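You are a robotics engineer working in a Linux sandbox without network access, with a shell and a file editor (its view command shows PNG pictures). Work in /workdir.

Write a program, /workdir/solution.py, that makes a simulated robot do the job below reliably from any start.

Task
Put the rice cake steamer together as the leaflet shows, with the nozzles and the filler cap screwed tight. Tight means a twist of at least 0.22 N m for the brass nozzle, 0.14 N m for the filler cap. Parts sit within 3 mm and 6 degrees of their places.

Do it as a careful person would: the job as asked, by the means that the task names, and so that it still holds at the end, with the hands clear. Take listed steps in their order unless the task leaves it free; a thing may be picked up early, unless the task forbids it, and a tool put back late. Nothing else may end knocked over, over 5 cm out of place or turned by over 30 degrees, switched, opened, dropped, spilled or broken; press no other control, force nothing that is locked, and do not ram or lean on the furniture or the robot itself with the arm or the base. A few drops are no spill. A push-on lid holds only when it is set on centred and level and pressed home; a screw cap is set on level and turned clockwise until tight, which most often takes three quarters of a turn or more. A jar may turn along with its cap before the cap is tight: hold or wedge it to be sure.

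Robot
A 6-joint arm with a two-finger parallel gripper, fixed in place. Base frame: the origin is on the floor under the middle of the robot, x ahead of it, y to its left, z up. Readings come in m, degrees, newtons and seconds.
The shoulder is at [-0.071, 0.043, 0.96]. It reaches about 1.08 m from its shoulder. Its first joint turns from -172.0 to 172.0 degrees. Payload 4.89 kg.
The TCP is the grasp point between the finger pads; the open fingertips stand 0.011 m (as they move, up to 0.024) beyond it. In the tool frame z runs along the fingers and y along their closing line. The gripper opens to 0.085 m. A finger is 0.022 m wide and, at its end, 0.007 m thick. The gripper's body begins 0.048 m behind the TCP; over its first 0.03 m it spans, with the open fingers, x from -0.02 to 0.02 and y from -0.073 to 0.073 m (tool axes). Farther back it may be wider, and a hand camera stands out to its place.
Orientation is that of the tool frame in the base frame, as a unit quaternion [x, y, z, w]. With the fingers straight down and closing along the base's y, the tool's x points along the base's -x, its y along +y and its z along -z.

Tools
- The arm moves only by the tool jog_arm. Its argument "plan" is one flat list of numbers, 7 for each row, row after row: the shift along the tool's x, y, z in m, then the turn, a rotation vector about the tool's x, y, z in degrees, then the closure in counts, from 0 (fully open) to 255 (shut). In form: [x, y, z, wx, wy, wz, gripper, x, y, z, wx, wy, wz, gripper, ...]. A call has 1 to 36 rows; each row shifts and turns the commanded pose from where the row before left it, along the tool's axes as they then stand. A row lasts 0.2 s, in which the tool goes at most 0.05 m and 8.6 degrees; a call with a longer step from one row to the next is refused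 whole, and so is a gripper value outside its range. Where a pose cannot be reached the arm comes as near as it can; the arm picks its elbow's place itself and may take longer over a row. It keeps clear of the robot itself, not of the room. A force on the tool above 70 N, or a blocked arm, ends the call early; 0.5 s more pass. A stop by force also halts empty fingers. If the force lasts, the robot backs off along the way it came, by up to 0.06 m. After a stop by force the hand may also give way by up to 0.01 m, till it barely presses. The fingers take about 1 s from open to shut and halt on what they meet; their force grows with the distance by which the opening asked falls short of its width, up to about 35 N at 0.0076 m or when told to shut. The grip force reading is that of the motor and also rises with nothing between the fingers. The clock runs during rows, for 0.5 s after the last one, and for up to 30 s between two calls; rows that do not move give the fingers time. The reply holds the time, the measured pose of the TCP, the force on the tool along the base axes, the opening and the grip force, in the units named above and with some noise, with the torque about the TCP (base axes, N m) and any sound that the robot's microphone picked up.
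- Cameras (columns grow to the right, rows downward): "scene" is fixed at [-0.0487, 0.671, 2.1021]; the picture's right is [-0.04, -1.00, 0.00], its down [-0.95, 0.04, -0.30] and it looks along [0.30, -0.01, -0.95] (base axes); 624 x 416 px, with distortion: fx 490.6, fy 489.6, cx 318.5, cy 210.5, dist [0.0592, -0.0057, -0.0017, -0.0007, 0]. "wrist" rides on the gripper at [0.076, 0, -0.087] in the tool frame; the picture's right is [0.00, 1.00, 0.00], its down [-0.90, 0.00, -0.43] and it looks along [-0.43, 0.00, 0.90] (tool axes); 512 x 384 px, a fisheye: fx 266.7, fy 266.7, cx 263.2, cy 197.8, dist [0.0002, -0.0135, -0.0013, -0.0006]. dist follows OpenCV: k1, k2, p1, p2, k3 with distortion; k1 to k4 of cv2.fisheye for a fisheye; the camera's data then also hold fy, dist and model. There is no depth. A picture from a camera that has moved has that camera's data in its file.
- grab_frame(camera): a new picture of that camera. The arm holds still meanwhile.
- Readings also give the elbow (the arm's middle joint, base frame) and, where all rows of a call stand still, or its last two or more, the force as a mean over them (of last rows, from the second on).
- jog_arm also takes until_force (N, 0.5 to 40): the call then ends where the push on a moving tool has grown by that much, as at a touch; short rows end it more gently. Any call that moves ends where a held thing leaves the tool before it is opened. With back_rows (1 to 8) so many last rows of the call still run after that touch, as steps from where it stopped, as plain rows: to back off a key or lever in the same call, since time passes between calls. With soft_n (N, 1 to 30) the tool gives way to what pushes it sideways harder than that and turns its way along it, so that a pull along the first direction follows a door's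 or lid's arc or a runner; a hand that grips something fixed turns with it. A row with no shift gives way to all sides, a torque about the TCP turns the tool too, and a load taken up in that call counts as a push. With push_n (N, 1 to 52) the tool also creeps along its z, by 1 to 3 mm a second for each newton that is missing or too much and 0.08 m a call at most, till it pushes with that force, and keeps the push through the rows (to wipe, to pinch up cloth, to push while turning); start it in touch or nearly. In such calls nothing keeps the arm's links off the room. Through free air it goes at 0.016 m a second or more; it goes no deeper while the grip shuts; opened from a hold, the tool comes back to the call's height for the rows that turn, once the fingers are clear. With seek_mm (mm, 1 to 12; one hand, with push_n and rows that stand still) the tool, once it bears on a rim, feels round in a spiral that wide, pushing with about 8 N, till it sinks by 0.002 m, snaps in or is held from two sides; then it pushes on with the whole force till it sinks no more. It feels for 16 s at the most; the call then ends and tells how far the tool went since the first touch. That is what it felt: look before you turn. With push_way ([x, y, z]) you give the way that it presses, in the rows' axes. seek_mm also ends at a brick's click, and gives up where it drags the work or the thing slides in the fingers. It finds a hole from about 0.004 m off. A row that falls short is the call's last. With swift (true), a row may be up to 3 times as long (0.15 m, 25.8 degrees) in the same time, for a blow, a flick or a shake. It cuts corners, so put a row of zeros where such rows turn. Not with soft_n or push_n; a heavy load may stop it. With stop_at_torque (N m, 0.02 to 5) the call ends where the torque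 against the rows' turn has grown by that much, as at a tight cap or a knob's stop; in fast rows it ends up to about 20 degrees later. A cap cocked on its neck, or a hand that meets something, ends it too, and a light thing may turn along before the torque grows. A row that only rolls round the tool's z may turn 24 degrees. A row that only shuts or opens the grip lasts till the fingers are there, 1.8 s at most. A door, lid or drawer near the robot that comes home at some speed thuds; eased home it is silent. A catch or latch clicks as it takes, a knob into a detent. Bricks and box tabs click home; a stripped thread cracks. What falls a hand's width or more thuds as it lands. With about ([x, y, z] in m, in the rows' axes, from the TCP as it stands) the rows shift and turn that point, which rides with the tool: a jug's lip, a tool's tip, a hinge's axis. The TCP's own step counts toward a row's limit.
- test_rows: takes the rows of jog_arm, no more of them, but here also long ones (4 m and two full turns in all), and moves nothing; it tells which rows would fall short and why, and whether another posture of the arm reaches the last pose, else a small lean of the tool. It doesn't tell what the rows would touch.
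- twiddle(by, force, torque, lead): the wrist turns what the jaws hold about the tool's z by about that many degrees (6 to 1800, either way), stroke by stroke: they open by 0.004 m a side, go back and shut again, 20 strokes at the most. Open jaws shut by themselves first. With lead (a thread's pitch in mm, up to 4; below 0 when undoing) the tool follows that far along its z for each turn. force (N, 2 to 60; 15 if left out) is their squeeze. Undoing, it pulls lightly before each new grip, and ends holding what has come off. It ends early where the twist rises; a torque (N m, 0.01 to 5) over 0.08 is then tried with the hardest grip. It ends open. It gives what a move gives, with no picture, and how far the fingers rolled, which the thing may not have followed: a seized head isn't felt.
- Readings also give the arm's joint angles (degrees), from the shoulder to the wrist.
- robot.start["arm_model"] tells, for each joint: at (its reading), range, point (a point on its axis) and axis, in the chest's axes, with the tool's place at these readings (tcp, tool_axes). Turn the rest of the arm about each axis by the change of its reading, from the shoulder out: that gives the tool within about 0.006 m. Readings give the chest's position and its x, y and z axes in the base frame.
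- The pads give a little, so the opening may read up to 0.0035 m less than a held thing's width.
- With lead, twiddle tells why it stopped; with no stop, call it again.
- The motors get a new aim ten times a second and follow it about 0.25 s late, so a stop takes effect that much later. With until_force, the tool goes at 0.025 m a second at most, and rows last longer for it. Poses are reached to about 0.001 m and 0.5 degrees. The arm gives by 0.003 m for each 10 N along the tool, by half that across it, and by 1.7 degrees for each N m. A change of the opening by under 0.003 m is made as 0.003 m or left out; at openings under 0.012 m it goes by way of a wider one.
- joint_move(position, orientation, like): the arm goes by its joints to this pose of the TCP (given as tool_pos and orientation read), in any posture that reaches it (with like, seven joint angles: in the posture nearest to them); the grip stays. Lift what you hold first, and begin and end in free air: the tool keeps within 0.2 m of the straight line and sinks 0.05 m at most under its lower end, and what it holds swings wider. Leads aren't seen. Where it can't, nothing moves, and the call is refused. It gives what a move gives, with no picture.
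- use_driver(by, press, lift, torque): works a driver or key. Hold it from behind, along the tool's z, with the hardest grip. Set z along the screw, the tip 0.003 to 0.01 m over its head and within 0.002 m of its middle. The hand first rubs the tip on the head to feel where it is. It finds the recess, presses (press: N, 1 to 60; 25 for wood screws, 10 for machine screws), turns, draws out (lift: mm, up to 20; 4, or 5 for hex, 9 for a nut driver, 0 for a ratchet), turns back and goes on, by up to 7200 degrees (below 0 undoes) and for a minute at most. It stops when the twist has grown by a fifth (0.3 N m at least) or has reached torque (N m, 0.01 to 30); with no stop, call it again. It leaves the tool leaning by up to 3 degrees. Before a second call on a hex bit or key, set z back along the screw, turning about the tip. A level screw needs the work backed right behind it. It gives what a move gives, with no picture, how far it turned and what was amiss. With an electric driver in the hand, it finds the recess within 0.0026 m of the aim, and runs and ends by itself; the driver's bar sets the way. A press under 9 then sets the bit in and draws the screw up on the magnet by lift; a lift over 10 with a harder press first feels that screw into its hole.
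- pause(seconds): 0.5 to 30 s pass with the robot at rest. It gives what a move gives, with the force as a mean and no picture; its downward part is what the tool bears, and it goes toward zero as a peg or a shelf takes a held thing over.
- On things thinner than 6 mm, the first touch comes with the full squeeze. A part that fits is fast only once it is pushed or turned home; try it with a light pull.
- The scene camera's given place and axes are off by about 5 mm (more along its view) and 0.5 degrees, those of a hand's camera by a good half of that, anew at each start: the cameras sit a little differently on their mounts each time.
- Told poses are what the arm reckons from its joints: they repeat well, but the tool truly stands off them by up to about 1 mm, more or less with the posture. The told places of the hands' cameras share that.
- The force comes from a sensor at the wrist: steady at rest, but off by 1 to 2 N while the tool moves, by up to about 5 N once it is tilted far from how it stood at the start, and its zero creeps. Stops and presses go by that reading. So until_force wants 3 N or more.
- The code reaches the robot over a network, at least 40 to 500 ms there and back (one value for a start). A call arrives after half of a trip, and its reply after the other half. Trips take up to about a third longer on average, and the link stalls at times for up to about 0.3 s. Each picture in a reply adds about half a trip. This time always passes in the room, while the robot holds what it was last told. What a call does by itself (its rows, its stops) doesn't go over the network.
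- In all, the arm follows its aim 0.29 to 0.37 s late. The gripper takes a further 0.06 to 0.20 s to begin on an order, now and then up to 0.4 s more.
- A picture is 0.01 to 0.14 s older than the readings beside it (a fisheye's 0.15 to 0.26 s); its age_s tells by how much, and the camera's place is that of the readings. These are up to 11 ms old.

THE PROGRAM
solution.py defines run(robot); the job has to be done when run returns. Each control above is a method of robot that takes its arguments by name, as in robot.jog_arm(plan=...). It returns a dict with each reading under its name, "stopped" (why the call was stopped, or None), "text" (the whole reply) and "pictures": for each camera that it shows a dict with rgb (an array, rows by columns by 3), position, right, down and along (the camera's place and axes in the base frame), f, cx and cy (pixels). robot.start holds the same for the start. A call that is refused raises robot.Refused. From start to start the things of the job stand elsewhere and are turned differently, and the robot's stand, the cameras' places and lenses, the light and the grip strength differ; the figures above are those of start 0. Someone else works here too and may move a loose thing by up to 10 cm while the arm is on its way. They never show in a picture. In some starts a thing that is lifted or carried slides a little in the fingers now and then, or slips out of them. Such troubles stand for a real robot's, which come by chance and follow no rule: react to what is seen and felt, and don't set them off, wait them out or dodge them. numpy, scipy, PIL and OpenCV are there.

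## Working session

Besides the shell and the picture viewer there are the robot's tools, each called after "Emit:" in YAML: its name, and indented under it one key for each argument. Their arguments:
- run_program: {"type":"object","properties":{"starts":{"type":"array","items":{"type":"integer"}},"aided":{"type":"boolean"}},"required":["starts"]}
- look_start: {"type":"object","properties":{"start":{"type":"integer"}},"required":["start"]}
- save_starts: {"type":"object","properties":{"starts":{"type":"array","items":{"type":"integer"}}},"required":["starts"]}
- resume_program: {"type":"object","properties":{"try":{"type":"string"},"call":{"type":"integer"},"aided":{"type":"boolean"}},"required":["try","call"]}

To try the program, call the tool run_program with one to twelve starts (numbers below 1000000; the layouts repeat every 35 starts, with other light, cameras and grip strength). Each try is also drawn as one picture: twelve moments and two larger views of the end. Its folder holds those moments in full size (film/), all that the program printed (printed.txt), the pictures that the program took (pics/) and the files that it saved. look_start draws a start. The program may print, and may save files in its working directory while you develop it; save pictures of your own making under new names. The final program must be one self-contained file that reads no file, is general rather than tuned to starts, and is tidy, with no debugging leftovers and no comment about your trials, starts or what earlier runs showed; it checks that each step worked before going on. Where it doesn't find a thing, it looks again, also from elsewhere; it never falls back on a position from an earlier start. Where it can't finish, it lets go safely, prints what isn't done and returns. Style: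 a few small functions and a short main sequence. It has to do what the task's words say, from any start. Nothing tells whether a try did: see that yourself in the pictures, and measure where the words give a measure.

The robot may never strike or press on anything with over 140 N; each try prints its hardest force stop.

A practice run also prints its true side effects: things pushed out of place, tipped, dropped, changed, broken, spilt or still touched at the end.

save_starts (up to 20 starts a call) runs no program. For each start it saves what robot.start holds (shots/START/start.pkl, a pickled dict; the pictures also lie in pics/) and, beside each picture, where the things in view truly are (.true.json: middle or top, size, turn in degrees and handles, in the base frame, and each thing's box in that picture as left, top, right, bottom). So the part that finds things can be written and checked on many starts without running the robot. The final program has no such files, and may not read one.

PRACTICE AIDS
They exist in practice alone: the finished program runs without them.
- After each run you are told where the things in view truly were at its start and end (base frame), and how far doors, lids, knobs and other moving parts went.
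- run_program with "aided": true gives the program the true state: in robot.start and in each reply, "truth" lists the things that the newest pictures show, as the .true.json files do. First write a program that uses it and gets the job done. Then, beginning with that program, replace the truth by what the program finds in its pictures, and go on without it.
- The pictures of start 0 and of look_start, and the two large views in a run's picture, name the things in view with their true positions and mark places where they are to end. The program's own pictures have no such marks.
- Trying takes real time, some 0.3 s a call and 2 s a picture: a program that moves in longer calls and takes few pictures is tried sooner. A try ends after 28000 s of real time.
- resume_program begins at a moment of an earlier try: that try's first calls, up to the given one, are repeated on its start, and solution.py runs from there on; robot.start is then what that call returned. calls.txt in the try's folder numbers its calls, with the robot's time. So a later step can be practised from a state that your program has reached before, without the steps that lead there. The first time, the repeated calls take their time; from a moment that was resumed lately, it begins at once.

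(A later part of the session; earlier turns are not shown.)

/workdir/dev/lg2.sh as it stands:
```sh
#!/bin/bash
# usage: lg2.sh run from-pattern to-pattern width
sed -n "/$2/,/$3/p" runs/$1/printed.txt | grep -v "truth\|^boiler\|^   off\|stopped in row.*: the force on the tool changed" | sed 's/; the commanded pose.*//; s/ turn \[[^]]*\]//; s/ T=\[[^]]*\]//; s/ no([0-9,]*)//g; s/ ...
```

```bash
cd /workdir; grep -h -m1 "shut" runs/015_start*/printed.txt | sed 's/.*F=/F=/; s/T=.*w=/w=/' | tr '\n' ';'; echo; dev/lg2.sh 015_start15 "topple stick" "stick ok" 135 | grep -v "^ loose" | head -32; echo; dev/lg2.sh 015_start44 "topple stick" "Not done" 135 | head -40
```

```text
F=[1.  1.3 2.9] w=3.5 sq=31;F=[-0.3  1.   4.1] w=3.5 sq=19;F=[-0.2  1.9  3.4] w=3.7 sq=38;F=[-0.8  0.4  3.9] w=4.4 sq=32;F=[-0.7 -0.1  2.8] w=4.4 sq=18;F=[-0.2 -0.1  3.9] w=4.4 sq=20;F=[ 0.  -0.5  3.5] w=3.7 sq=21;F=[-0.4 -0.7  3.7] w=3.7 sq=25;F=[-0.2  0.4  4. ] w=4.3 sq=19;F=[-0.1 -0.5  3.1] w=4.4 sq=24;F=[-0.1 -0.6  4.8] w=4.5 sq=23;F=[-0.2 -0.7  3.2] w=4.5 sq=20;
NOTE topple stick toward 51
plan stick (672,505) cost 0.1 tilt 0 pick slack 117 roll 80 place slack 129 roll 77
 pick stick q 0.48 moved [-2.1 1.3 -0. ] lean 0.0 err [ -1.9 -23.9 53.6] tilt 86 [v26]
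 askew stick q 0.62 moved [-0.7 -2.3 -8.3] lean 4.6 err [ -3.1 -22.6 45.1] tilt 86 [v27]
Trouble: the part is not in the fingers
 TROUBLE call 117 t=312.1 p=[666.6 511. 865.8] F=[ 0.3 -0.1 0.4] w=0.0 sq=18
plan stick (670,462) cost 12.3 tilt 65 pick slack 27 roll 132 place slack 195 roll 136
 pick stick q 0.79 moved [ 0.4 0.1 -1.6] lean 89.1 err [-0.4 1.2 -4. ] tilt 86 [v31]
 askew stick q 0.96 moved [ 0.5 -0.3 -2.3] lean 86.0 err [-0.5 0.6 -1. ] tilt 86 [v32]
 shut t=355.0 p=[672.6 547.8 780.9] F=[-0.4 0.3 0.1] w=14.1 sq=21
 0.86/0.89/0.93/ held stick q 0.93 moved [-1. -0.9 0.4] lean 85.9 err [0.2 0.1 0. ] tilt 86 [v33]
 put down [0.2649 0.8436 0.7436] lean 0 off 34.7 t=371.2 p=[243. 843.7 867. ] F=[-1.9 1.8 0.1] w=14.1 sq=21
plan stick (250,784) cost 10.9 tilt 80 pick slack 30 roll 120 place slack 51 roll 40
 pick stick q 0.92 moved [0.3 0.3 1. ] lean 88.1 err [-0.2 -0. 0.9] tilt 92 [v35]
 askew stick q 0.99 moved [0.2 0.3 3.1] lean 89.3 err [-0.4 -0. 1.5] tilt 92 [v36]
 t=403.7 stops so far: 1, the hardest at 70 N | stopped in row 1: the force on the tool passed its limit at 70 N (the readings are from
Trouble: the arm was stopped (stopped in row 1: the force on the tool passed its limit at 70 N (the readings are from after the stop)
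 TROUBLE call 147 t=403.7 p=[161.2 868.5 782.6] F=[-0.4 0.1 5.2] w=0.0 sq=11
 t=406.1 stops so far: 1, the hardest at 70 N
 t=408.3 stops so far: 1, the hardest at 70 N
 t=410.6 stops so far: 1, the hardest at 70 N
 t=415.5 stops so far: 1, the hardest at 70 N
 t=428.1 stops so far: 1, the hardest at 70 N
 t=429.9 stops so far: 1, the hardest at 70 N
plan stick (250,785) cost 9.2 tilt 80 pick slack 33 roll 119 place slack 51 roll 40
 t=445.3 stops so far: 1, the hardest at 70 N
 t=448.0 stops so far: 1, the hardest at 70 N
 pick stick q 0.91 moved [0.6 0.5 1.7] lean 87.4 err [0. 0.7 0.1] tilt 92 [v40]
 askew stick q 0.98 moved [0.3 0.3 6. ] lean 90.6 err [-0.2 0.6 0.6] tilt 92 [v41]
 t=453.3 stops so far: 1, the hardest at 70 N
 t=454.9 stops so far: 1, the hardest at 70 N
 shut t=454.9 p=[161.8 868.4 773.6] F=[-1.2 1.4 0.6] w=13.6 sq=20

NOTE topple stick toward 79
 loose tu(602,544) tu(712,451) tu(221,900) sl(545,478) sl(655,385) sl(600,431) st(724,522 L4)
plan stick (724,522) cost 0.0 tilt 0 pick slack 45 roll -100 place slack 177 roll -100
 pick stick q 0.58 moved [ 3.7 1.9 -0.2] lean 3.8 err [ 22.4 -46.8 55.5] tilt 92 [v18]
 askew stick q 0.65 moved [-1.1 -0.3 -0.4] lean 8.5 err [ 22.5 -45.5 54.7] tilt 92 [v19]
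 t=209.6 out of reach, approached as far as the arm can: row 1 (row 1: joint 3 at its end (1 is at the shoulder); short by 0.003 m and 
Trouble: the part is not in the fingers
 TROUBLE call 85 t=211.3 p=[739. 539.9 918.3] F=[-0.4 0.5 0.5] w=0.0 sq=23
 t=217.2 out of reach, approached as far as the arm can: row 3 (row 3: joint 3 at its end (1 is at the shoulder); short by 0.011 m and 
 loose tu(603,545) tu(712,451) tu(221,900) sl(547,479) sl(656,385) sl(601,432) st(714,555 L10)
plan stick (714,555) cost 0.0 tilt 0 pick slack 90 roll 78 place slack 177 roll 80
 pick stick q 0.41 moved [-2.9 -3.5 -0.5] lean 9.9 err [ 5.1 -35.1 60.6] tilt 92 [v23]
 askew stick q 0.74 moved [ 12.5 -37.1 5. ] lean 16.2 err [ 10.7 -39.8 64.4] tilt 92 [v24]
Trouble: the part is not in the fingers
 TROUBLE call 100 t=250.8 p=[710.2 550.9 876.5] F=[ 0. -0.7 -0.4] w=0.0 sq=24
 loose tu(712,451) tu(603,544) tu(221,900) sl(601,432) sl(546,478) sl(656,385) st(726,519 L11)
plan stick (726,519) cost 0.1 tilt 0 pick slack 56 roll 124 place slack 177 roll 120
 pick stick q 0.41 moved [ 0. 3.6 -0.6] lean 10.7 err [ 12.9 -41.1 59.3] tilt 92 [v28]
 askew stick q 0.66 moved [ 0.1 -0.1 -3.6] lean 11.0 err [ 12.9 -44.3 56.3] tilt 92 [v29]
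Trouble: the part is not in the fingers
 TROUBLE call 115 t=295.2 p=[713.7 541.1 870.6] F=[-0.2 -0.2 0.7] w=0.0 sq=23
 loose tu(712,451) tu(602,545) tu(221,900) sl(655,385) sl(546,478) sl(601,432) st(730,513 L88)
plan cap (674,596) cost 9.1 tilt 0 pick slack 70 roll -165 place slack 140 roll -150
 pick cap q 1.00 moved [ 0.6 -0.3 -0.1] lean 0.0 err [ 0.6 0.3 -0.3] tilt 0 [v33]
 shut t=337.7 p=[674.5 595.7 773.5] F=[-0.3 0.3 0.2] w=32.0 sq=28
 0.97/0.98/0.98/ held cap q 0.97 moved [-0.3 -0. 0.3] lean 0.2 err [ 0.1 -0.3 0.1] tilt 0 [v34]
 put down [0.6637 0.5036 0.7438] lean 0 off -1.1 t=355.8 p=[663.5 504.4 772.2] F=[0. 0.2 0.3] w=32.0 sq=29
 loose tu(602,545) tu(712,452) tu(221,900) sl(546,478) sl(601,432) sl(655,385) st(730,512 L89)
plan stick (730,512) cost 19.7 tilt 80 pick slack 20 roll 109 place slack 92 roll -9
 pick stick q 0.73 moved [ 0. 0.2 -2.2] lean 89.2 err [-0.2 2.3 -3.5] tilt 92 [v36]
 askew stick q 0.98 moved [-1.7 -0.1 4.2] lean 92.0 err [-0.7 2.4 -0.5] tilt 92 [v37]
Trouble: something is in the way of the fingers
 TROUBLE call 144 t=387.1 p=[690. 627.1 778.2] F=[0.1 0.2 1.1] w=29.9 sq=0
 loose tu(712,451) tu(603,545) tu(221,900) sl(546,478) sl(656,385) sl(601,432) st(713,556 L14)
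plan stick (713,556) cost 0.1 tilt 0 pick slack 87 roll -94 place slack 177 roll -90
 pick stick q 0.41 moved [ 1.2 -0.5 -0.2] lean 13.6 err [ 12.1 -34.7 59.2] tilt 92 [v41]
 askew stick q 0.67 moved [ 4.6 -20.5 -11. ] lean 4.5 err [ 15.9 -36.8 50.2] tilt 92 [v42]
Trouble: the part is not in the fingers
 TROUBLE call 158 t=427.5 p=[726.4 541.2 865.9] F=[-0.1 0. 0.7] w=0.0 sq=23
 loose tu(603,545) tu(712,451) tu(221,900) sl(547,479) sl(656,385) sl(601,432) st(728,512 L92)
```

```bash
cd /workdir && wc -l src/*.py && cat src/10_shapes.py
```

```text
  157 src/10_shapes.py
  300 src/20_vision.py
  221 src/30_plan.py
   73 src/40_arm.py
  187 src/50_job.py
  319 src/60_steps.py
 1257 total
"""Puts the rice cake steamer together: dish, nozzles, filler cap, tubes, sleeves, push stick."""
from contextlib import suppress
from dataclasses import dataclass

import cv2
import numpy as np
from scipy.optimize import least_squares
from scipy.spatial import ConvexHull
from scipy.spatial.transform import Rotation

MM = 0.001
UP = np.array([0.0, 0.0, 1.0])


class Trouble(Exception):
    """A step cannot be finished."""


# ---------------------------------------------------------------- poses

def pose_of(position, axes=np.eye(3)):
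    pose = np.eye(4)
    pose[:3, :3], pose[:3, 3] = axes, position
    return pose


def turn(degrees):
    return Rotation.from_rotvec(degrees, degrees=True).as_matrix()


def turn_of(axes):
    return Rotation.from_matrix(axes).as_rotvec(degrees=True)


def moved(pose, points):
    return np.asarray(points) @ pose[:3, :3].T + pose[:3, 3]


def shifted(pose, shift):
    return pose_of(pose[:3, 3] + shift, pose[:3, :3])


def polar(radius, degrees, z=0.0):
    a = np.radians(degrees)
    return np.stack(np.broadcast_arrays(radius * np.cos(a), radius * np.sin(a), z), -1)


def bearing(vector):
    return np.degrees(np.arctan2(vector[1], vector[0]))


def wrapped(degrees):
    return (degrees + 180.0) % 360.0 - 180.0


def lean_of(pose):
    return np.degrees(np.arccos(np.clip(pose[2, 2], -1, 1)))


def apart(a, b):
    return float(np.hypot(*(a[:2, 3] - b[:2, 3])))


# ---------------------------------------------------------------- the parts (mm, from the foot's middle)

@dataclass
class Shape:
    """solids: upright pipes (x, y, foot, top, bore radius, radius, edges that show), with the edges
    b(ase), o(uter rim), f(ar rim), i(nner rim), s(ides). colours: rings (height, radius, colour) that tell the part.
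    flank: the radius of the side that shows when it lies."""
    solids: list
    colours: list
    radius: float
    height: float
    flank: float = 0.0


STUDS = polar(54.0, np.array([90.0, 210.0, 330.0]))
HOLDER = polar(102.0, 130.0)
SHAPES = {
    'boiler': Shape([(0, 0, 0, 76, 0, 84.5, 'o'), (0, 0, 78, 94, 7.4, 11, 'bos'), (0, 0, 94, 96, 7.4, 9, 'i'),
                     (*HOLDER[:2], 10, 64.5, 11, 14, 'i'), (104, 0, 45, 66, 0, 26, ''), (-104, 0, 45, 66, 0, 26, '')]
                    + [(x, y, 78, 94, 2.5, 5.5, 'is') for x, y, _ in STUDS],
                    [(78, 30, 'pale'), (78, 76, 'pale'), (95, 9, 'warm'), (78, 105, 'wood')], 85, 96),
    'dish': Shape([(0, 0, 0, 3, 18, 44, 'i'), (0, 0, 0.5, 15.8, 77.5, 80.5, 'bo')]
                  + [(x, y, 0, 3, 6.75, 9, 'i') for x, y, _ in STUDS],
                  [(3, 25, 'white'), (3, 42, 'white'), (3, 12, 'vivid')], 80.5, 16),
    'nozzle': Shape([(0, 0, 0.4, 12.5, 6, 17.8, 'bos'), (0, 0, 12.5, 29.6, 6, 11, 'os'), (0, 0, 29.6, 32, 6.2, 9, 'i')],
                    [(12, 15, 'brass'), (31, 9, 'brass'), (32, 2, 'dark')], 18, 32, 12),
    'cap': Shape([(0, 0, 0.6, 19.8, 0, 16, 'bos'), (0, 0, 19.8, 22, 0, 13, '')],
                 [(22, 4, 'red'), (22, 13, 'red')], 16, 22, 16),
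    'tube': Shape([(0, 0, 0, 36, 11.6, 17, 'bs'), (0, 0, 37, 38.8, 11.6, 19.8, 'o'), (0, 0, 40, 108.3, 11.6, 17, 'os'),
                   (0, 0, 108.3, 110, 11.6, 15, 'i')],
                  [(110, 14, 'wood'), (110, 3, 'dark'), (110, 8, 'dark')], 20, 110, 17),
    'sleeve': Shape([(0, 0, 0.8, 39.7, 17.75, 22.2, 'bos'), (0, 0, 1, 38.7, 17.75, 21, 'i')],
                    [(40, 20, 'purple')], 22, 40, 22),
    'stick': Shape([(0, 0, 0, 50.3, 0, 10.1, 'bs'), (0, 0, 54, 135.5, 0, 7, 'fs')],
                   [(136, 4, 'brown'), (105, 4, 'brown'), (75, 4, 'brown'), (40, 7, 'brown')], 10, 138, 8),
    'stand': Shape([(0, 0, 0, 21, 10.5, 17, 'i')], [], 17, 21),
}
BARE_BOILER = [(78, 32, 'grey'), (78, 74, 'grey'), (95, 9, 'brass'), (78, 105, 'wood')]
TURNS = {'boiler': range(0, 360, 24), 'dish': range(0, 120, 24)}
STANDS = {'stick': [tuple(SHAPES['stand'].solids), ()]}
# The holder's mouth and the handles' grips tell which way the boiler faces.
MARKS = {'dark': HOLDER + polar(5, np.arange(0, 360, 60), 64),
         'brown': np.array([(x, y, 58) for x in (-114, 114) for y in (-10, 0, 10)])}
# hue from, hue to, least and most saturation, least and most brightness
COLOURS = {'red': (-14, 12, 0.6, 1, 0.3, 1), 'purple': (-105, -65, 0.35, 1, 0.08, 1),
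           'vivid': (-180, 180, 0.3, 1, 0.1, 1), 'brass': (30, 62, 0.6, 1, 0.2, 1),
           'wood': (28, 64, 0.2, 0.72, 0.4, 1), 'brown': (5, 31, 0.5, 1, 0.12, 1),
           'pale': (-180, 180, 0, 0.3, 0.25, 1), 'white': (-180, 180, 0, 0.25, 0.6, 1),
           'warm': (-14, 62, 0.6, 1, 0.2, 1), 'grey': (-180, 180, 0, 0.3, 0.25, 0.85),
           'dark': (-180, 180, 0, 1, 0, 0.36)}


@dataclass(eq=False)
class Thing:
    """A part at a pose, with the solids of the parts that are fitted to it, and the view that it was found in."""
    kind: str
    pose: np.ndarray
    fitted: tuple = ()
    view: object = None

    def at(self, pose):
        return Thing(self.kind, pose, self.fitted)

    @property
    def solids(self):
        return [*self.shape.solids, *self.fitted]

    @property
    def shape(self):
        return SHAPES[self.kind]

    @property
    def foot(self):
        return self.pose[:3, 3]


    @property
    def middle(self):
        return self.pose @ pose_of(UP * self.shape.height / 2 * MM)

    @property
    def lying(self):
        return lean_of(self.pose) > 45

    def skin(self, sag=0.0):
        """Points round the part, and down to sag (mm) under its foot."""
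        levels = np.linspace(-sag, self.shape.height, 5)[:, None]
        return moved(self.pose, polar(self.shape.radius, np.arange(0, 360, 20), levels).reshape(-1, 3) * MM)


def laid(kind, place, heading):
    """A part that lies with its middle over a place on the ground and its top toward heading; its x is up."""
    shape, axes = SHAPES[kind], turn(UP * (heading + 180)) @ turn([0, -90, 0])
    return Thing(kind, pose_of(place + (UP * shape.flank - axes[:, 2] * shape.height / 2) * MM, axes))
```

```bash
cd /workdir && cat src/20_vision.py
```

```text
# ---------------------------------------------------------------- seeing

def nudge(step):
    """The pose for a shift in mm and a turn in degrees."""
    return pose_of(step[:3] * MM, turn(step[3:]))


def finger_tip(opening):
    """How far the fingertips stand beyond the TCP."""
    return np.sqrt(0.05715 ** 2 - (opening / 2 - 0.0049) ** 2) - 0.0328


class View:
    """A picture with its camera's pose, and the hand if that shows in it."""

    def __init__(self, picture, mount=np.eye(4), tool=None, opening=0.0):
        self.lens, self.tool, self.opening = picture, tool, opening
        axes = np.array([picture['right'], picture['down'], picture['along']], float).T
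        self.pose = pose_of(picture['position'], Rotation.from_matrix(axes).as_matrix()) @ mount
        rgb = np.asarray(picture['rgb'], np.float32) / 255
        self.image = cv2.GaussianBlur(np.sqrt(rgb + 0.03), (0, 0), 0.7)
        hue, saturation, value = cv2.split(cv2.cvtColor(cv2.GaussianBlur(rgb, (0, 0), 0.5), cv2.COLOR_RGB2HSV))
        hue, value = wrapped(hue), np.minimum(value / np.percentile(value, 95), 1)
        self.colours = {name: ((hue >= h0) & (hue <= h1) & (saturation >= s0) & (saturation <= s1)
                               & (value >= v0) & (value <= v1)).astype(np.float32)
                        for name, (h0, h1, s0, s1, v0, v1) in COLOURS.items()}
        soft = cv2.GaussianBlur(self.image, (0, 0), 0.8)
        gx, gy = np.gradient(soft, axis=1), np.gradient(soft, axis=0)
        self.slopes = np.dstack([(gx * gx).sum(2), 2 * (gx * gy).sum(2), (gy * gy).sum(2)])
        self.colours['edge'] = np.minimum(np.sqrt((gx * gx + gy * gy).sum(2)) / 0.04, 1)

    def pixels(self, points, mount=np.eye(4)):
        x, y, z = np.moveaxis(moved(np.linalg.inv(self.pose @ mount), points), -1, 0)
        k = self.lens['dist']
        if self.lens['model'] == 'fisheye':
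            r = np.hypot(x, y) + 1e-9
            t = np.arctan2(r, z)
            scale = np.where(t < 1.05, t * np.polyval([k[3], k[2], k[1], k[0], 1], t * t), 9.0) / r
            u, v = x * scale, y * scale
        else:
            a, b = x / z, y / z
            r2 = a * a + b * b
            scale = np.where((r2 < 2) & (z > 0), np.polyval([k[4], k[1], k[0], 1], r2), 9.0)
            u = a * scale + 2 * k[2] * a * b + k[3] * (r2 + 2 * a * a)
            v = b * scale + k[2] * (r2 + 2 * b * b) + 2 * k[3] * a * b
        return np.stack([self.lens['f'] * u + self.lens['cx'], self.lens['fy'] * v + self.lens['cy']], -1)

    def shows(self, points, others=()):
        """Which points lie in the picture, hidden neither by the hand nor by the other things."""
        pixels, eye = self.pixels(points), self.pose[:3, 3]
        free = np.all((pixels > 4) & (pixels < np.array(self.image.shape[1::-1]) - 5), -1)
        if self.tool is not None:
            free &= ~behind_hand(points, eye, self.tool, self.opening)
        for other in others:
            free &= ~behind(other, points, eye, -1.0)
        return free


def sample(image, pixels, how=cv2.INTER_LINEAR):
    return cv2.remap(image, pixels.astype(np.float32), None, how)


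def slab(start, way, low, high):
    """The span of t for which start + t * way lies between low and high."""
    way = np.where(np.abs(way) < 1e-9, 1e-9, way)
    a, b = (low - start) / way, (high - start) / way
    return np.minimum(a, b), np.maximum(a, b)


def behind(thing, points, eye, shrink):
    """Which points a thing hides from the eye, its walls thinned by shrink mm."""
    inverse = np.linalg.inv(thing.pose)
    start = moved(inverse, points) / MM
    way = moved(inverse, eye) / MM - start
    hidden = np.zeros(len(start), bool)
    for x, y, foot, top, bore, radius, _ in thing.solids:
        t0, t1 = slab(start[:, 2], way[:, 2], foot + shrink, top - shrink)
        t0, t1 = np.maximum(t0, 0), np.minimum(t1, 1)
        p, d = start[:, :2] - (x, y), way[:, :2]
        nearest = np.clip(-(p * d).sum(1) / ((d * d).sum(1) + 1e-9), t0, t1)
        r0, r1, least = (np.linalg.norm(p + t[:, None] * d, axis=1) for t in (t0, t1, nearest))
        hidden |= (t0 < t1) & (least < radius - shrink) & (np.maximum(r0, r1) > bore + shrink)
    return hidden


def behind_hand(points, eye, tool, opening):
    inverse = np.linalg.inv(tool)
    start = moved(inverse, points) / MM
    way = moved(inverse, eye) / MM - start
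    half, tip = opening / 2 / MM, finger_tip(opening) / MM
    boxes = [((-12.5, half - 1.5, tip - 40), (12.5, half + 9, tip + 1.5)),
             ((-10, half, tip - 45), (10, half + 16, tip - 12)),
             ((-21, half - 1, -90), (21, 75, tip - 41)), ((-40, 0, -60), (21, 45, -47))]
    hidden = np.zeros(len(start), bool)
    for side in (np.array([1, 1, 1]), np.array([1, -1, 1])):
        for low, high in boxes:
            t0, t1 = slab(start * side, way * side, np.array(low), np.array(high))
            hidden |= np.maximum(t0.max(1), 0) < np.minimum(t1.min(1), 1)
    return hidden


def outline(view, thing, others=()):
    """The points of a thing's edges that show in a view (its own frame) and their normals in the picture."""
    eye = moved(np.linalg.inv(thing.pose), view.pose[:3, 3]) / MM
    points, ways = [], []
    for x, y, foot, top, bore, radius, edges in thing.solids:
        toward, distance = bearing(eye - (x, y, 0)), np.hypot(eye[0] - x, eye[1] - y)
        for edge, z, r in (('b', foot, radius), ('o', top, radius), ('f', top, radius), ('i', top, bore)):
            if edge in edges:
                angles = np.linspace(0, 360, int(np.clip(3 * r, 24, 90)), endpoint=False)
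                if edge == 'f' and eye[2] > top:
                    angles = toward + 90 + angles / 2
                points.append(polar(r, angles, z) + (x, y, 0))
                ways.append(polar(1.0, angles + 90))
        if 's' in edges and distance > 1.2 * radius:
            heights = np.arange(foot + 2, top - 1, 2.0 / np.sin(np.arctan2(distance, abs(eye[2] - top))))
            for side in (-1, 1):
                angle = toward + side * np.degrees(np.arccos(radius / distance))
                points.append(polar(radius, angle, heights) + (x, y, 0))
                ways.append(np.tile(UP, (len(heights), 1)))
    points, ways = np.vstack(points) * MM, np.vstack(ways) * 0.1 * MM
    placed = moved(thing.pose, points)
    free = view.shows(placed, others) & ~behind(thing, placed, view.pose[:3, 3], 0.15)
    along = view.pixels(moved(thing.pose, points + ways)) - view.pixels(placed)
    normals = along[:, ::-1] * (1, -1) / (np.linalg.norm(along, axis=1, keepdims=True) + 1e-12)
    return points[free], normals[free]


def find_edges(view, pixels, normals, reach):
    """How far along each normal the picture's edge lies (px), and how much that counts (0 to 1)."""
    steps = np.arange(-reach - 0.5, reach + 0.51, 0.125)
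    lines = sample(view.image, pixels[:, None] + steps[:, None] * normals[:, None], cv2.INTER_CUBIC)
    slope = np.linalg.norm(lines[:, 8:] - lines[:, :-8], axis=2)
    peaks = np.zeros_like(slope)
    peaks[:, 1:-1] = slope[:, 1:-1] * (slope[:, 1:-1] >= np.maximum(slope[:, :-2], slope[:, 2:]))
    best = (peaks * np.exp(-0.5 * (steps[4:-4] / reach) ** 2)).argmax(1)
    return steps[4:-4][best], np.clip((peaks[np.arange(len(best)), best] - 0.008) / 0.03, 0, 1)


def best_guesses(view, thing, spread, frame, others, count=4):
    """The steps (as for nudge, in frame) within about twice spread whose outline lies best on edges."""
    points, normals = outline(view, thing, others)
    if len(points) < 12:
        return []
    points, (nx, ny) = points[::1 + len(points) // 160], normals[::1 + len(points) // 160].T
    steps = np.random.default_rng(0).normal(size=(500 * np.count_nonzero(spread) - 500, 6)) * spread
    local = moved(np.linalg.inv(frame) @ thing.pose, points)
    tried = moved(frame, local @ turn(steps[:, 3:]).transpose(0, 2, 1) + steps[:, None, :3] * MM)
    slope = (sample(view.slopes, view.pixels(tried)) * np.c_[nx * nx, nx * ny, ny * ny]).sum(2)
    score = np.minimum(np.sqrt(np.abs(slope)), 0.04).mean(1)
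    return [np.zeros(6)] + list(steps[np.argsort(-score)[:count]])


def refine(views, thing, step, spread, frame, others):
    """Fits the outline to the edges. step and spread: six figures for the thing, six for the camera's mount.
    Gives the step, the pose and the share of the outline that lies on an edge."""
    free = np.flatnonzero(spread)
    local = np.linalg.inv(frame) @ thing.pose

    def pose_at(s):
        return frame @ nudge(s[:6]) @ local

    for reach in (4.0, 2.5, 1.5, 1.5, 1.5):
        rows, gaps, weights = [], [], []
        for view in views:
            points, normals = outline(view, thing.at(pose_at(step)), others)
            if len(points) < 12:
                return step, pose_at(step), 0.0
            pixels, *near = (view.pixels(moved(pose_at(s), points), nudge(s[6:]))
                             for s in [step, *(step + 0.01 * np.eye(12)[free])])
            gap, weight = find_edges(view, pixels, normals, reach)
            rows.append(((np.array(near) - pixels) * normals).sum(2).T / 0.01)
            gaps.append(gap)
            weights.append(weight)
        rows, gaps, weights = np.vstack(rows), np.concatenate(gaps), np.concatenate(weights)
        change, prior = np.zeros(len(free)), 1 / spread[free] ** 2
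        for _ in range(6):
            trust = weights / (1 + ((gaps - rows @ change) / (0.3 * reach)) ** 2)
            change = np.linalg.solve(rows.T * trust @ rows + np.diag(prior), rows.T * trust @ gaps - prior * step[free])
        step = step + change @ np.eye(12)[free]
    near = 0.75 + 0.05 / np.linalg.norm(views[0].pose[:3, 3] - thing.middle[:3, 3])
    return step, pose_at(step), float(np.mean(np.minimum(2 * weights, 1) * (np.abs(gaps - rows @ change) < near)))


def fit(view, thing, spread, others=(), frame=None, also=()):
    """The pose near a thing's own that matches the view (and those in also) best, and how well (0 to 1).
    spread: how far off it may be along (mm) and about (degrees) the axes of frame, else its own."""
    frame = thing.middle if frame is None else frame
    spread = np.array(spread, float)
    fits = [refine([view, *also], thing, np.r_[step, np.zeros(6)], np.r_[spread, np.zeros(6)], frame, others)[1:]
            for step in best_guesses(view, thing, spread, frame, others)]
    return max(fits, key=lambda f: f[1], default=(thing.pose, 0.0))


def fit_askew(view, thing, others, also=()):
    """As fit, for a thing that may rest on anything at any slant."""
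    size = 1 + thing.shape.radius / 80
    for share in (1, 1, 0.5):
        spread = np.array((3 * size, 3 * size, 3 * size, 6, 6, 8 * (thing.kind in TURNS))) * share
        pose, quality = fit(view, thing, spread, others, also=also)
        thing = thing.at(pose)
        if quality < 0.45:
            break
    return pose, quality


def facing(views, boiler, known=None):
    """Of the three poses that the boiler's studs allow, the one that its marks bear out; in doubt the known one."""
    def score(pose):
        hits = [sample(view.colours[colour], view.pixels(moved(pose, points * MM))[None]).mean()
                for view in views for colour, points in MARKS.items()]
        return np.mean(hits) + (0.3 * (pose[:3, 0] @ known.pose[:3, 0]) if known else 0)

    return max((boiler.pose @ pose_of(np.zeros(3), turn(UP * yaw)) for yaw in (0, 120, 240)), key=score)


def find_mount(views, thing, spread):
    """The pose of a thing and the mount of the camera that fit all the views, and how well.
    spread: how far off the thing may be, as for fit."""
    frame, spread = pose_of(thing.foot), np.r_[spread, 3, 3, 3, 0.5, 0.5, 0.5]
    marks = np.array([(x, y, top) for x, y, _, top, *_ in thing.solids]) * MM
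    fits = [fit(view, thing, (6, 6, 4, 0, 0, 2)) for view in views]

    def gaps(step):
        placed = moved(frame @ nudge(step[:6]) @ np.linalg.inv(frame) @ thing.pose, marks)
        return np.concatenate([quality ** 4 * (view.pixels(placed, nudge(step[6:])) - view.pixels(moved(pose, marks)))
                               for view, (pose, quality) in zip(views, fits)] + [step / (spread + 0.01)], None)

    step = least_squares(gaps, np.zeros(12), loss='soft_l1').x * (spread > 0)
    for _ in range(2):
        step, pose, quality = refine(views, thing, step, spread, frame, ())
    return pose, nudge(step[6:]), quality


def rings(colours):
    """The pattern of a part that stands."""
    return [(polar(radius, np.arange(0, 360, 5.0), z), colour) for z, radius, colour in colours]


def stripes(shape, heading):
    """The pattern of a part that lies: its colour between two edges."""
    line = polar(np.linspace(-0.45, 0.45, 40) * shape.height, heading, shape.flank)
    aside = polar(shape.flank, heading + 90)
    return [(np.vstack([line - aside / 2, line + aside / 2]), shape.colours[0][2]),
            (line - aside, 'edge'), (line + aside, 'edge')]


def spot(view, patterns, size, middle, span, step, count):
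    """The places within span of middle, size (mm) apart, where one of the patterns shows best, each with its score
    and that pattern's number. A pattern is a list of level sets of points (mm) with their colour."""
    ticks = np.arange(-span, span, step)
    grid = np.stack(np.broadcast_arrays(ticks[None, :], ticks[:, None], 0.0), -1) + middle
    planes, scores = {}, np.ones((len(patterns), *grid.shape[:2]), np.float32)
    for score, pattern in zip(scores, patterns):
        for points, colour in pattern:
            z, spots = points[0, 2], np.rint(points[:, 1::-1] * MM / step).astype(int)
            if (z, colour) not in planes:
                planes[z, colour] = sample(view.colours[colour], view.pixels(grid + UP * z * MM))
            cells = np.abs(spots).max()
            kernel = np.zeros((2 * cells + 1,) * 2, np.float32)
            np.add.at(kernel, tuple(spots.T + cells), 1 / len(spots))
            score *= cv2.filter2D(planes[z, colour], -1, kernel)
    score, found = cv2.GaussianBlur(scores.max(0), (0, 0), 1.0), []
    for _ in range(count):
        row, column = np.unravel_index(score.argmax(), score.shape)
        found.append((grid[row, column], float(score[row, column]), scores[:, row, column].argmax()))
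        cv2.circle(score, (int(column), int(row)), int(size * MM / step), 0, -1)
    return found


def best_fits(view, groups, fitter):
    """For each group of guesses at a thing the one that fits best, with its fit; the best first."""
    found = [max(((Thing(guess.kind, pose, guess.fitted, view), quality) for guess in group
                  for pose, quality in [fitter(guess)]), key=lambda f: f[1]) for group in groups]
    return sorted(found, key=lambda f: -f[1])


def upright_guesses(view, kind, extras, middle, span, count):
    shape = SHAPES[kind]
    return [[Thing(kind, pose_of(place, turn(UP * yaw)), fitted) for yaw in TURNS.get(kind, [0]) for fitted in extras]
            for place, score, _ in spot(view, [rings(shape.colours)], 1.2 * shape.radius, middle, span, 1.5 * MM, count)
            if score > 0.12]


def detect(view, kind, extras, middle, span, others=(), count=5):
    """The upright parts of a kind that a view shows within span of middle, each with one of the extra solids."""
    return best_fits(view, upright_guesses(view, kind, extras, middle, span, count),
                     lambda guess: fit(view, guess, (3, 3, 0, 0, 0, 8 * (kind in TURNS)), others))


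def detect_astray(view, kind, middle, span, others):
    """The parts of a kind that lean or lie within span of middle."""
    shape, headings = SHAPES[kind], range(0, 180, 6)
    groups = upright_guesses(view, kind, [()], middle, span, 4)
    if shape.flank:
        spots = spot(view, [stripes(shape, heading) for heading in headings], 25, middle, span, 1.5 * MM, 8)
        groups += [[laid(kind, place, headings[number] + flip) for flip in (0, 180)]
                   for place, score, number in spots if score > 0.1]
    return best_fits(view, groups, lambda guess: fit_askew(view, guess, others))
```

```bash
cd /workdir && cat src/30_plan.py
```

```text
# ---------------------------------------------------------------- reach and room

def hand_axes(heading, tilt):
    """Fingers down, closing level, the camera toward heading, the fingertips swung that way by tilt."""
    return turn(UP * heading) @ turn([0, -tilt, 0]) @ np.diag([1.0, -1.0, -1.0])


class Body:
    """The arm's measures, for poses of the tool (one, or an array of them)."""

    def __init__(self, start):
        model = start['arm_model']
        base, shoulder, _, elbow, wrist1, wrist2, wrist3 = np.array(model['point'])
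        axis = np.array(model['axis'])
        self.base = base + start['chest position']
        self.span = sum(np.linalg.norm(np.cross(link, axis[1])) for link in (elbow - shoulder, wrist1 - elbow))
        self.aside = (wrist2 - base) @ axis[1]
        self.link = abs((wrist3 - wrist2) @ axis[5])
        self.length = (np.array(model['tcp']) - wrist2) @ axis[6]
        self.ground = 0.0

    def wrist(self, tools):
        """The middles of the wrist's three housings, the reach that is left (m) and the last joint's angle."""
        third = tools[..., :3, 3] - self.length * tools[..., :3, 2]
        x, y, _ = np.moveaxis(third - self.base, -1, 0)
        across = polar(1.0, np.degrees(np.arctan2(y, x) - np.arcsin(self.aside / np.hypot(x, y))) + 90)
        out = np.cross(tools[..., :3, 2], across)
        out /= np.linalg.norm(out, axis=-1, keepdims=True)
        second = third - self.link * out
        first = second - self.aside * across
        roll = np.degrees(np.arctan2((out * tools[..., :3, 1]).sum(-1), -(out * tools[..., :3, 0]).sum(-1)))
        return np.stack([first, second, third], -2), self.span - np.linalg.norm(first - self.base, axis=-1), roll

    def slack(self, tools):
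        return self.wrist(tools)[1]

    def roll(self, tools):
        return self.wrist(tools)[2]

    def outward(self, point):
        return bearing(point - self.base)

    def drawn_in(self, tool, slack=0.012):
        """The pose, drawn toward the robot as far as it takes to reach it."""
        for _ in range(4):
            tool = shifted(tool, polar(min(self.slack(tool) - slack, 0), self.outward(tool[:3, 3])))
        return tool

    def room(self, tools, opening, things, load=None):
        """The least distance (m) of the hand, the wrist and a load (a thing, posed in the tool frame) from things
        and, but for the fingers, from the ground."""
        balls = hand_balls(opening)
        if load is not None:
            balls = np.vstack([balls, np.pad(load.skin(GRIPS[load.kind].sag), ((0, 0), (0, 1)))])
        points = balls[:, :3] @ np.swapaxes(tools[..., :3, :3], -1, -2) + tools[..., None, :3, 3]
        points = np.concatenate([points, self.wrist(tools)[0]], -2)
        radii = np.r_[balls[:, 3], 0.075, 0.065, 0.065]
        heights = (points[..., 2] - radii - self.ground)[..., (radii == 0) | (radii > 0.012)]
        return np.minimum(clearance(points, radii, things), heights.min(-1))


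def clearance(points, radii, things):
    """The least distance (m) of a set of balls from things."""
    least = np.ones(points.shape[:-2])
    for thing in things:
        px, py, pz = np.moveaxis(moved(np.linalg.inv(thing.pose), points) / MM, -1, 0)
        for x, y, foot, top, bore, radius, _ in thing.solids:
            r = np.hypot(px - x, py - y)
            gap = np.hypot(np.maximum(np.maximum(r - radius, bore - r), 0),
                           np.maximum(np.maximum(pz - top, foot - pz), 0))
            least = np.minimum(least, (gap * MM - radii).min(-1))
    return least


def hand_balls(opening):
    """Balls (x, y, z, radius in the tool frame) that fill the fingers, the gripper's body and the camera."""
    half, tip = opening / 2 / MM, finger_tip(opening) / MM
    side = [(x, half + 3.5, tip - back, 3.5) for x in (-7.5, 7.5) for back in (3.5, 12, 22)]
    side += [(0, half + 7, tip - 28, 10), (0, half + 14, tip - 48, 17), (0, half + 22, tip - 60, 20),
             (0, min(half + 38, 55), -62, 22), (0, 25, -66, 22)]
    middle = [(0, 0, -66, 21), (0, 0, -95, 44), (0, 0, -140, 48), (0, 0, -185, 52), (45, 0, -115, 28),
              (80, -10, -98, 30), (80, 10, -98, 30)]
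    return np.array(side + [(x, -y, z, r) for x, y, z, r in side] + middle) * MM


def between(start, goal, swing):
    """Poses from start to goal that swing about the upright by so many degrees and tip the short way."""
    tip = turn_of(turn(-UP * swing) @ goal[:3, :3] @ start[:3, :3].T)
    way = goal[:3, 3] - start[:3, 3]
    count = 2 * int(max(np.linalg.norm(way) / 0.046, np.hypot(swing, np.linalg.norm(tip)) / 8.2)) + 2
    return [pose_of(start[:3, 3] + s * way, turn(UP * swing * s) @ turn(tip * s) @ start[:3, :3])
            for s in np.arange(1, count + 1) / count]


def route(body, start, goal, opening, things, load=None):
    """The ways up and across, and down to a goal: as low as leaves room, and within the last joint's range."""
    rough = wrapped(body.outward(goal[:3, 3]) - body.outward(start[:3, 3])) - body.roll(goal) + body.roll(start)
    swing = rough + wrapped(bearing(goal[:3, 1]) - bearing(start[:3, 1]) - rough)
    at_ends = body.room(np.array([start, goal]), opening, things, load).min()
    for height in max(start[2, 3], goal[2, 3]) + np.arange(0, 0.3, 0.015):
        first, second = (shifted(end, UP * (height - end[2, 3])) for end in (start, goal))
        legs = [[body.drawn_in(pose, 0.008) for pose in between(*leg)]
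                for leg in ((start, first, 0), (first, second, swing), (second, goal, 0))]
        rise, across, fall = (body.room(np.array(leg), opening, things, load).min() for leg in legs)
        if across > 0.022 and min(rise, fall) > min(at_ends, 0.01) - 0.002:
            return legs[0][1::2] + legs[1][1::2], legs[2][1::2]
    raise Trouble('no free way for the arm')


# ---------------------------------------------------------------- grips

@dataclass
class Grip:
    """Where a part is held (mm): the width, the lowest height for the fingertips and the top of what they hold,
    the place of that off the part's axis (across and along the closing line), the play before shutting,
    the greatest tilt (degrees), and how far the part may sag when it is carried."""
    width: float
    low: float
    top: float
    out: tuple = (0, 0)
    play: float = 16.0
    tilt: float = 40.0
    sag: float = 0.0

    def pose(self, heading, tilt, side):
        """The tool's pose in the frame of the part."""
        axes = hand_axes(heading, tilt)
        tip = self.low + 11 * abs(np.sin(np.radians(tilt)))
        middle = turn(UP * heading) @ (side * self.out[0], side * self.out[1], (tip + self.top) / 2)
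        beyond = finger_tip(self.width * MM) - (middle[2] - tip) * MM / np.cos(np.radians(tilt))
        return pose_of(middle * MM - beyond * axes[:, 2], axes)

    def ways(self):
        """The tilts, the least first, and the sides that it can be taken with."""
        return [(tilt, side) for tilt in sorted(np.arange(-self.tilt, self.tilt + 1, 4), key=abs)
                for side in (1, -1)[:1 + any(self.out)]]

    def across(self, lean, side, lower=0):
        """The tool's pose in the frame of a part that lies: the hand leans toward its top, the camera on either side."""
        sin, cos = np.sin(np.radians(lean)), np.cos(np.radians(lean))
        tip = np.array((11 * abs(sin) - min(self.width / 2 - 2, 12), 0, self.low - lower + 11 * cos)) * MM
        axes = hand_axes(90 + 90 * side, side * (90 - lean))
        return pose_of(tip - finger_tip(self.width * MM) * axes[:, 2], axes)

    def choices(self, part):
        """Sets of grasps for a part, each with a cost."""
        if part.lying:
            return [(0.2 * abs(lean - 45) + 0.1 * lower, np.array([self.across(lean, side, lower)]))
                    for lower in ((0, 19, 38) if self.low > 60 else (0,))
                    for lean in (45, 50, 40, 35, 30, 25, 10, 0, -10, -20, -30, -40) for side in (1, -1)]
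        return [(abs(tilt) * (1.0 if self.sag else 0.4) + 0.1 * tilt,
                 np.array([self.pose(heading, tilt, side) for heading in range(0, 360, 10)]))
                for tilt, side in self.ways()]

    def holds(self, opening):
        return -2.2 < opening / MM - self.width < 6


GRIPS = {'dish': Grip(3, 3, 16, (0, 79), play=13, tilt=24, sag=40), 'nozzle': Grip(22, 14.5, 30, tilt=28),
         'cap': Grip(32, 7, 22, play=13, tilt=24), 'tube': Grip(34, 80, 108), 'sleeve': Grip(44, 17, 40, play=14),
         'stick': Grip(14, 106, 136)}
# A nozzle is tightened by its wide base, where the pads have more leverage than on its spigot.
WRENCHES = {'nozzle': Grip(36, 3, 12, (4, 0), tilt=20), 'cap': GRIPS['cap']}
EASE = 8


def pose_cost(body, tools, rise, opening, things):
    """How bad these poses are for work that also needs the pose higher by rise; infinite where they won't do."""
    slack = np.minimum(body.slack(tools), body.slack(tools + pose_of(UP * rise) - np.eye(4))) / MM
    roll, room = np.abs(body.roll(tools)), body.room(tools, opening, things) / MM
    cost = 0.6 * np.maximum(28 - slack, 0) + np.interp(room, (1, 6, 14), (14, 2, 0)) + 0.3 * np.maximum(roll - 150, 0)
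    return np.where((slack > 9) & (roll < 165) & (room > 1) & (tools[..., 2, 2] < -0.4), cost, np.inf)


def plan_grasp(body, thing, goals, rise, things, roll):
    """The cost, the grasp and the goal that suit both the pick and the placing best.
    Each of the goals is a list of poses that the thing is to pass through, coming down by rise to the first."""
    grip, best = GRIPS[thing.kind], (np.inf, None, None)
    opening, goals = (grip.width + grip.play) * MM, np.array(goals)
    for cost, grasps in grip.choices(thing):
        picks = thing.pose @ grasps
        pick_costs = pose_cost(body, picks, 0.05, opening, things) + 0.01 * np.abs(body.roll(picks) - roll)
        for index in np.argsort(pick_costs)[:36 if any(grip.out) else 1]:
            least = pick_costs[index] + cost
            if least < best[0]:
                places = goals @ grasps[index]
                costs = (least + pose_cost(body, places, rise, opening, things).max(1)
                         + 0.02 * np.abs(body.roll(places[:, 0]) - body.roll(picks[index])))
                if costs.min(initial=np.inf) < best[0]:
                    best = (costs.min(), grasps[index], goals[costs.argmin(), 0])
    return best


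def plan_stroke(body, part, grip, enough, things):
    """The grasp to begin a clockwise stroke with, and its length (degrees): as upright as allows enough of it."""
    best = []
    for tilt, side in grip.ways():
        grasps = np.array([grip.pose(heading, tilt, side) for heading in np.arange(0, -720, -4)])
        tools = part.pose @ grasps
        fine = (np.isfinite(pose_cost(body, tools, 0.035, 0.0, ()))
                & (body.room(tools, (grip.width + EASE) * MM, things) > 2.2 * MM))
        best = max(best, max(np.split(grasps, np.flatnonzero(~fine)), key=len)[1:], key=len)
        if 4 * (len(best) - 1) >= enough:
            break
    if len(best) < 6:
        raise Trouble(f'there is no room to turn the {part.kind}')
    return best[0], 4 * (len(best) - 1)


def helix(start, axis, angles, sink=0.0):
    """A pose swung clockwise about an upright axis by each of the angles, sinking by so much for each degree."""
    swings = [(angle, turn(-UP * angle)) for angle in angles]
    return [pose_of(axis + swing @ (start[:3, 3] - axis) - UP * sink * angle, swing @ start[:3, :3])
            for angle, swing in swings]


def steps(begin, end, most):
    """Even steps of at most that size from begin (left out) to end."""
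    return list(np.linspace(begin, end, int(np.ceil(abs(end - begin) / most)) + 1)[1:])
```

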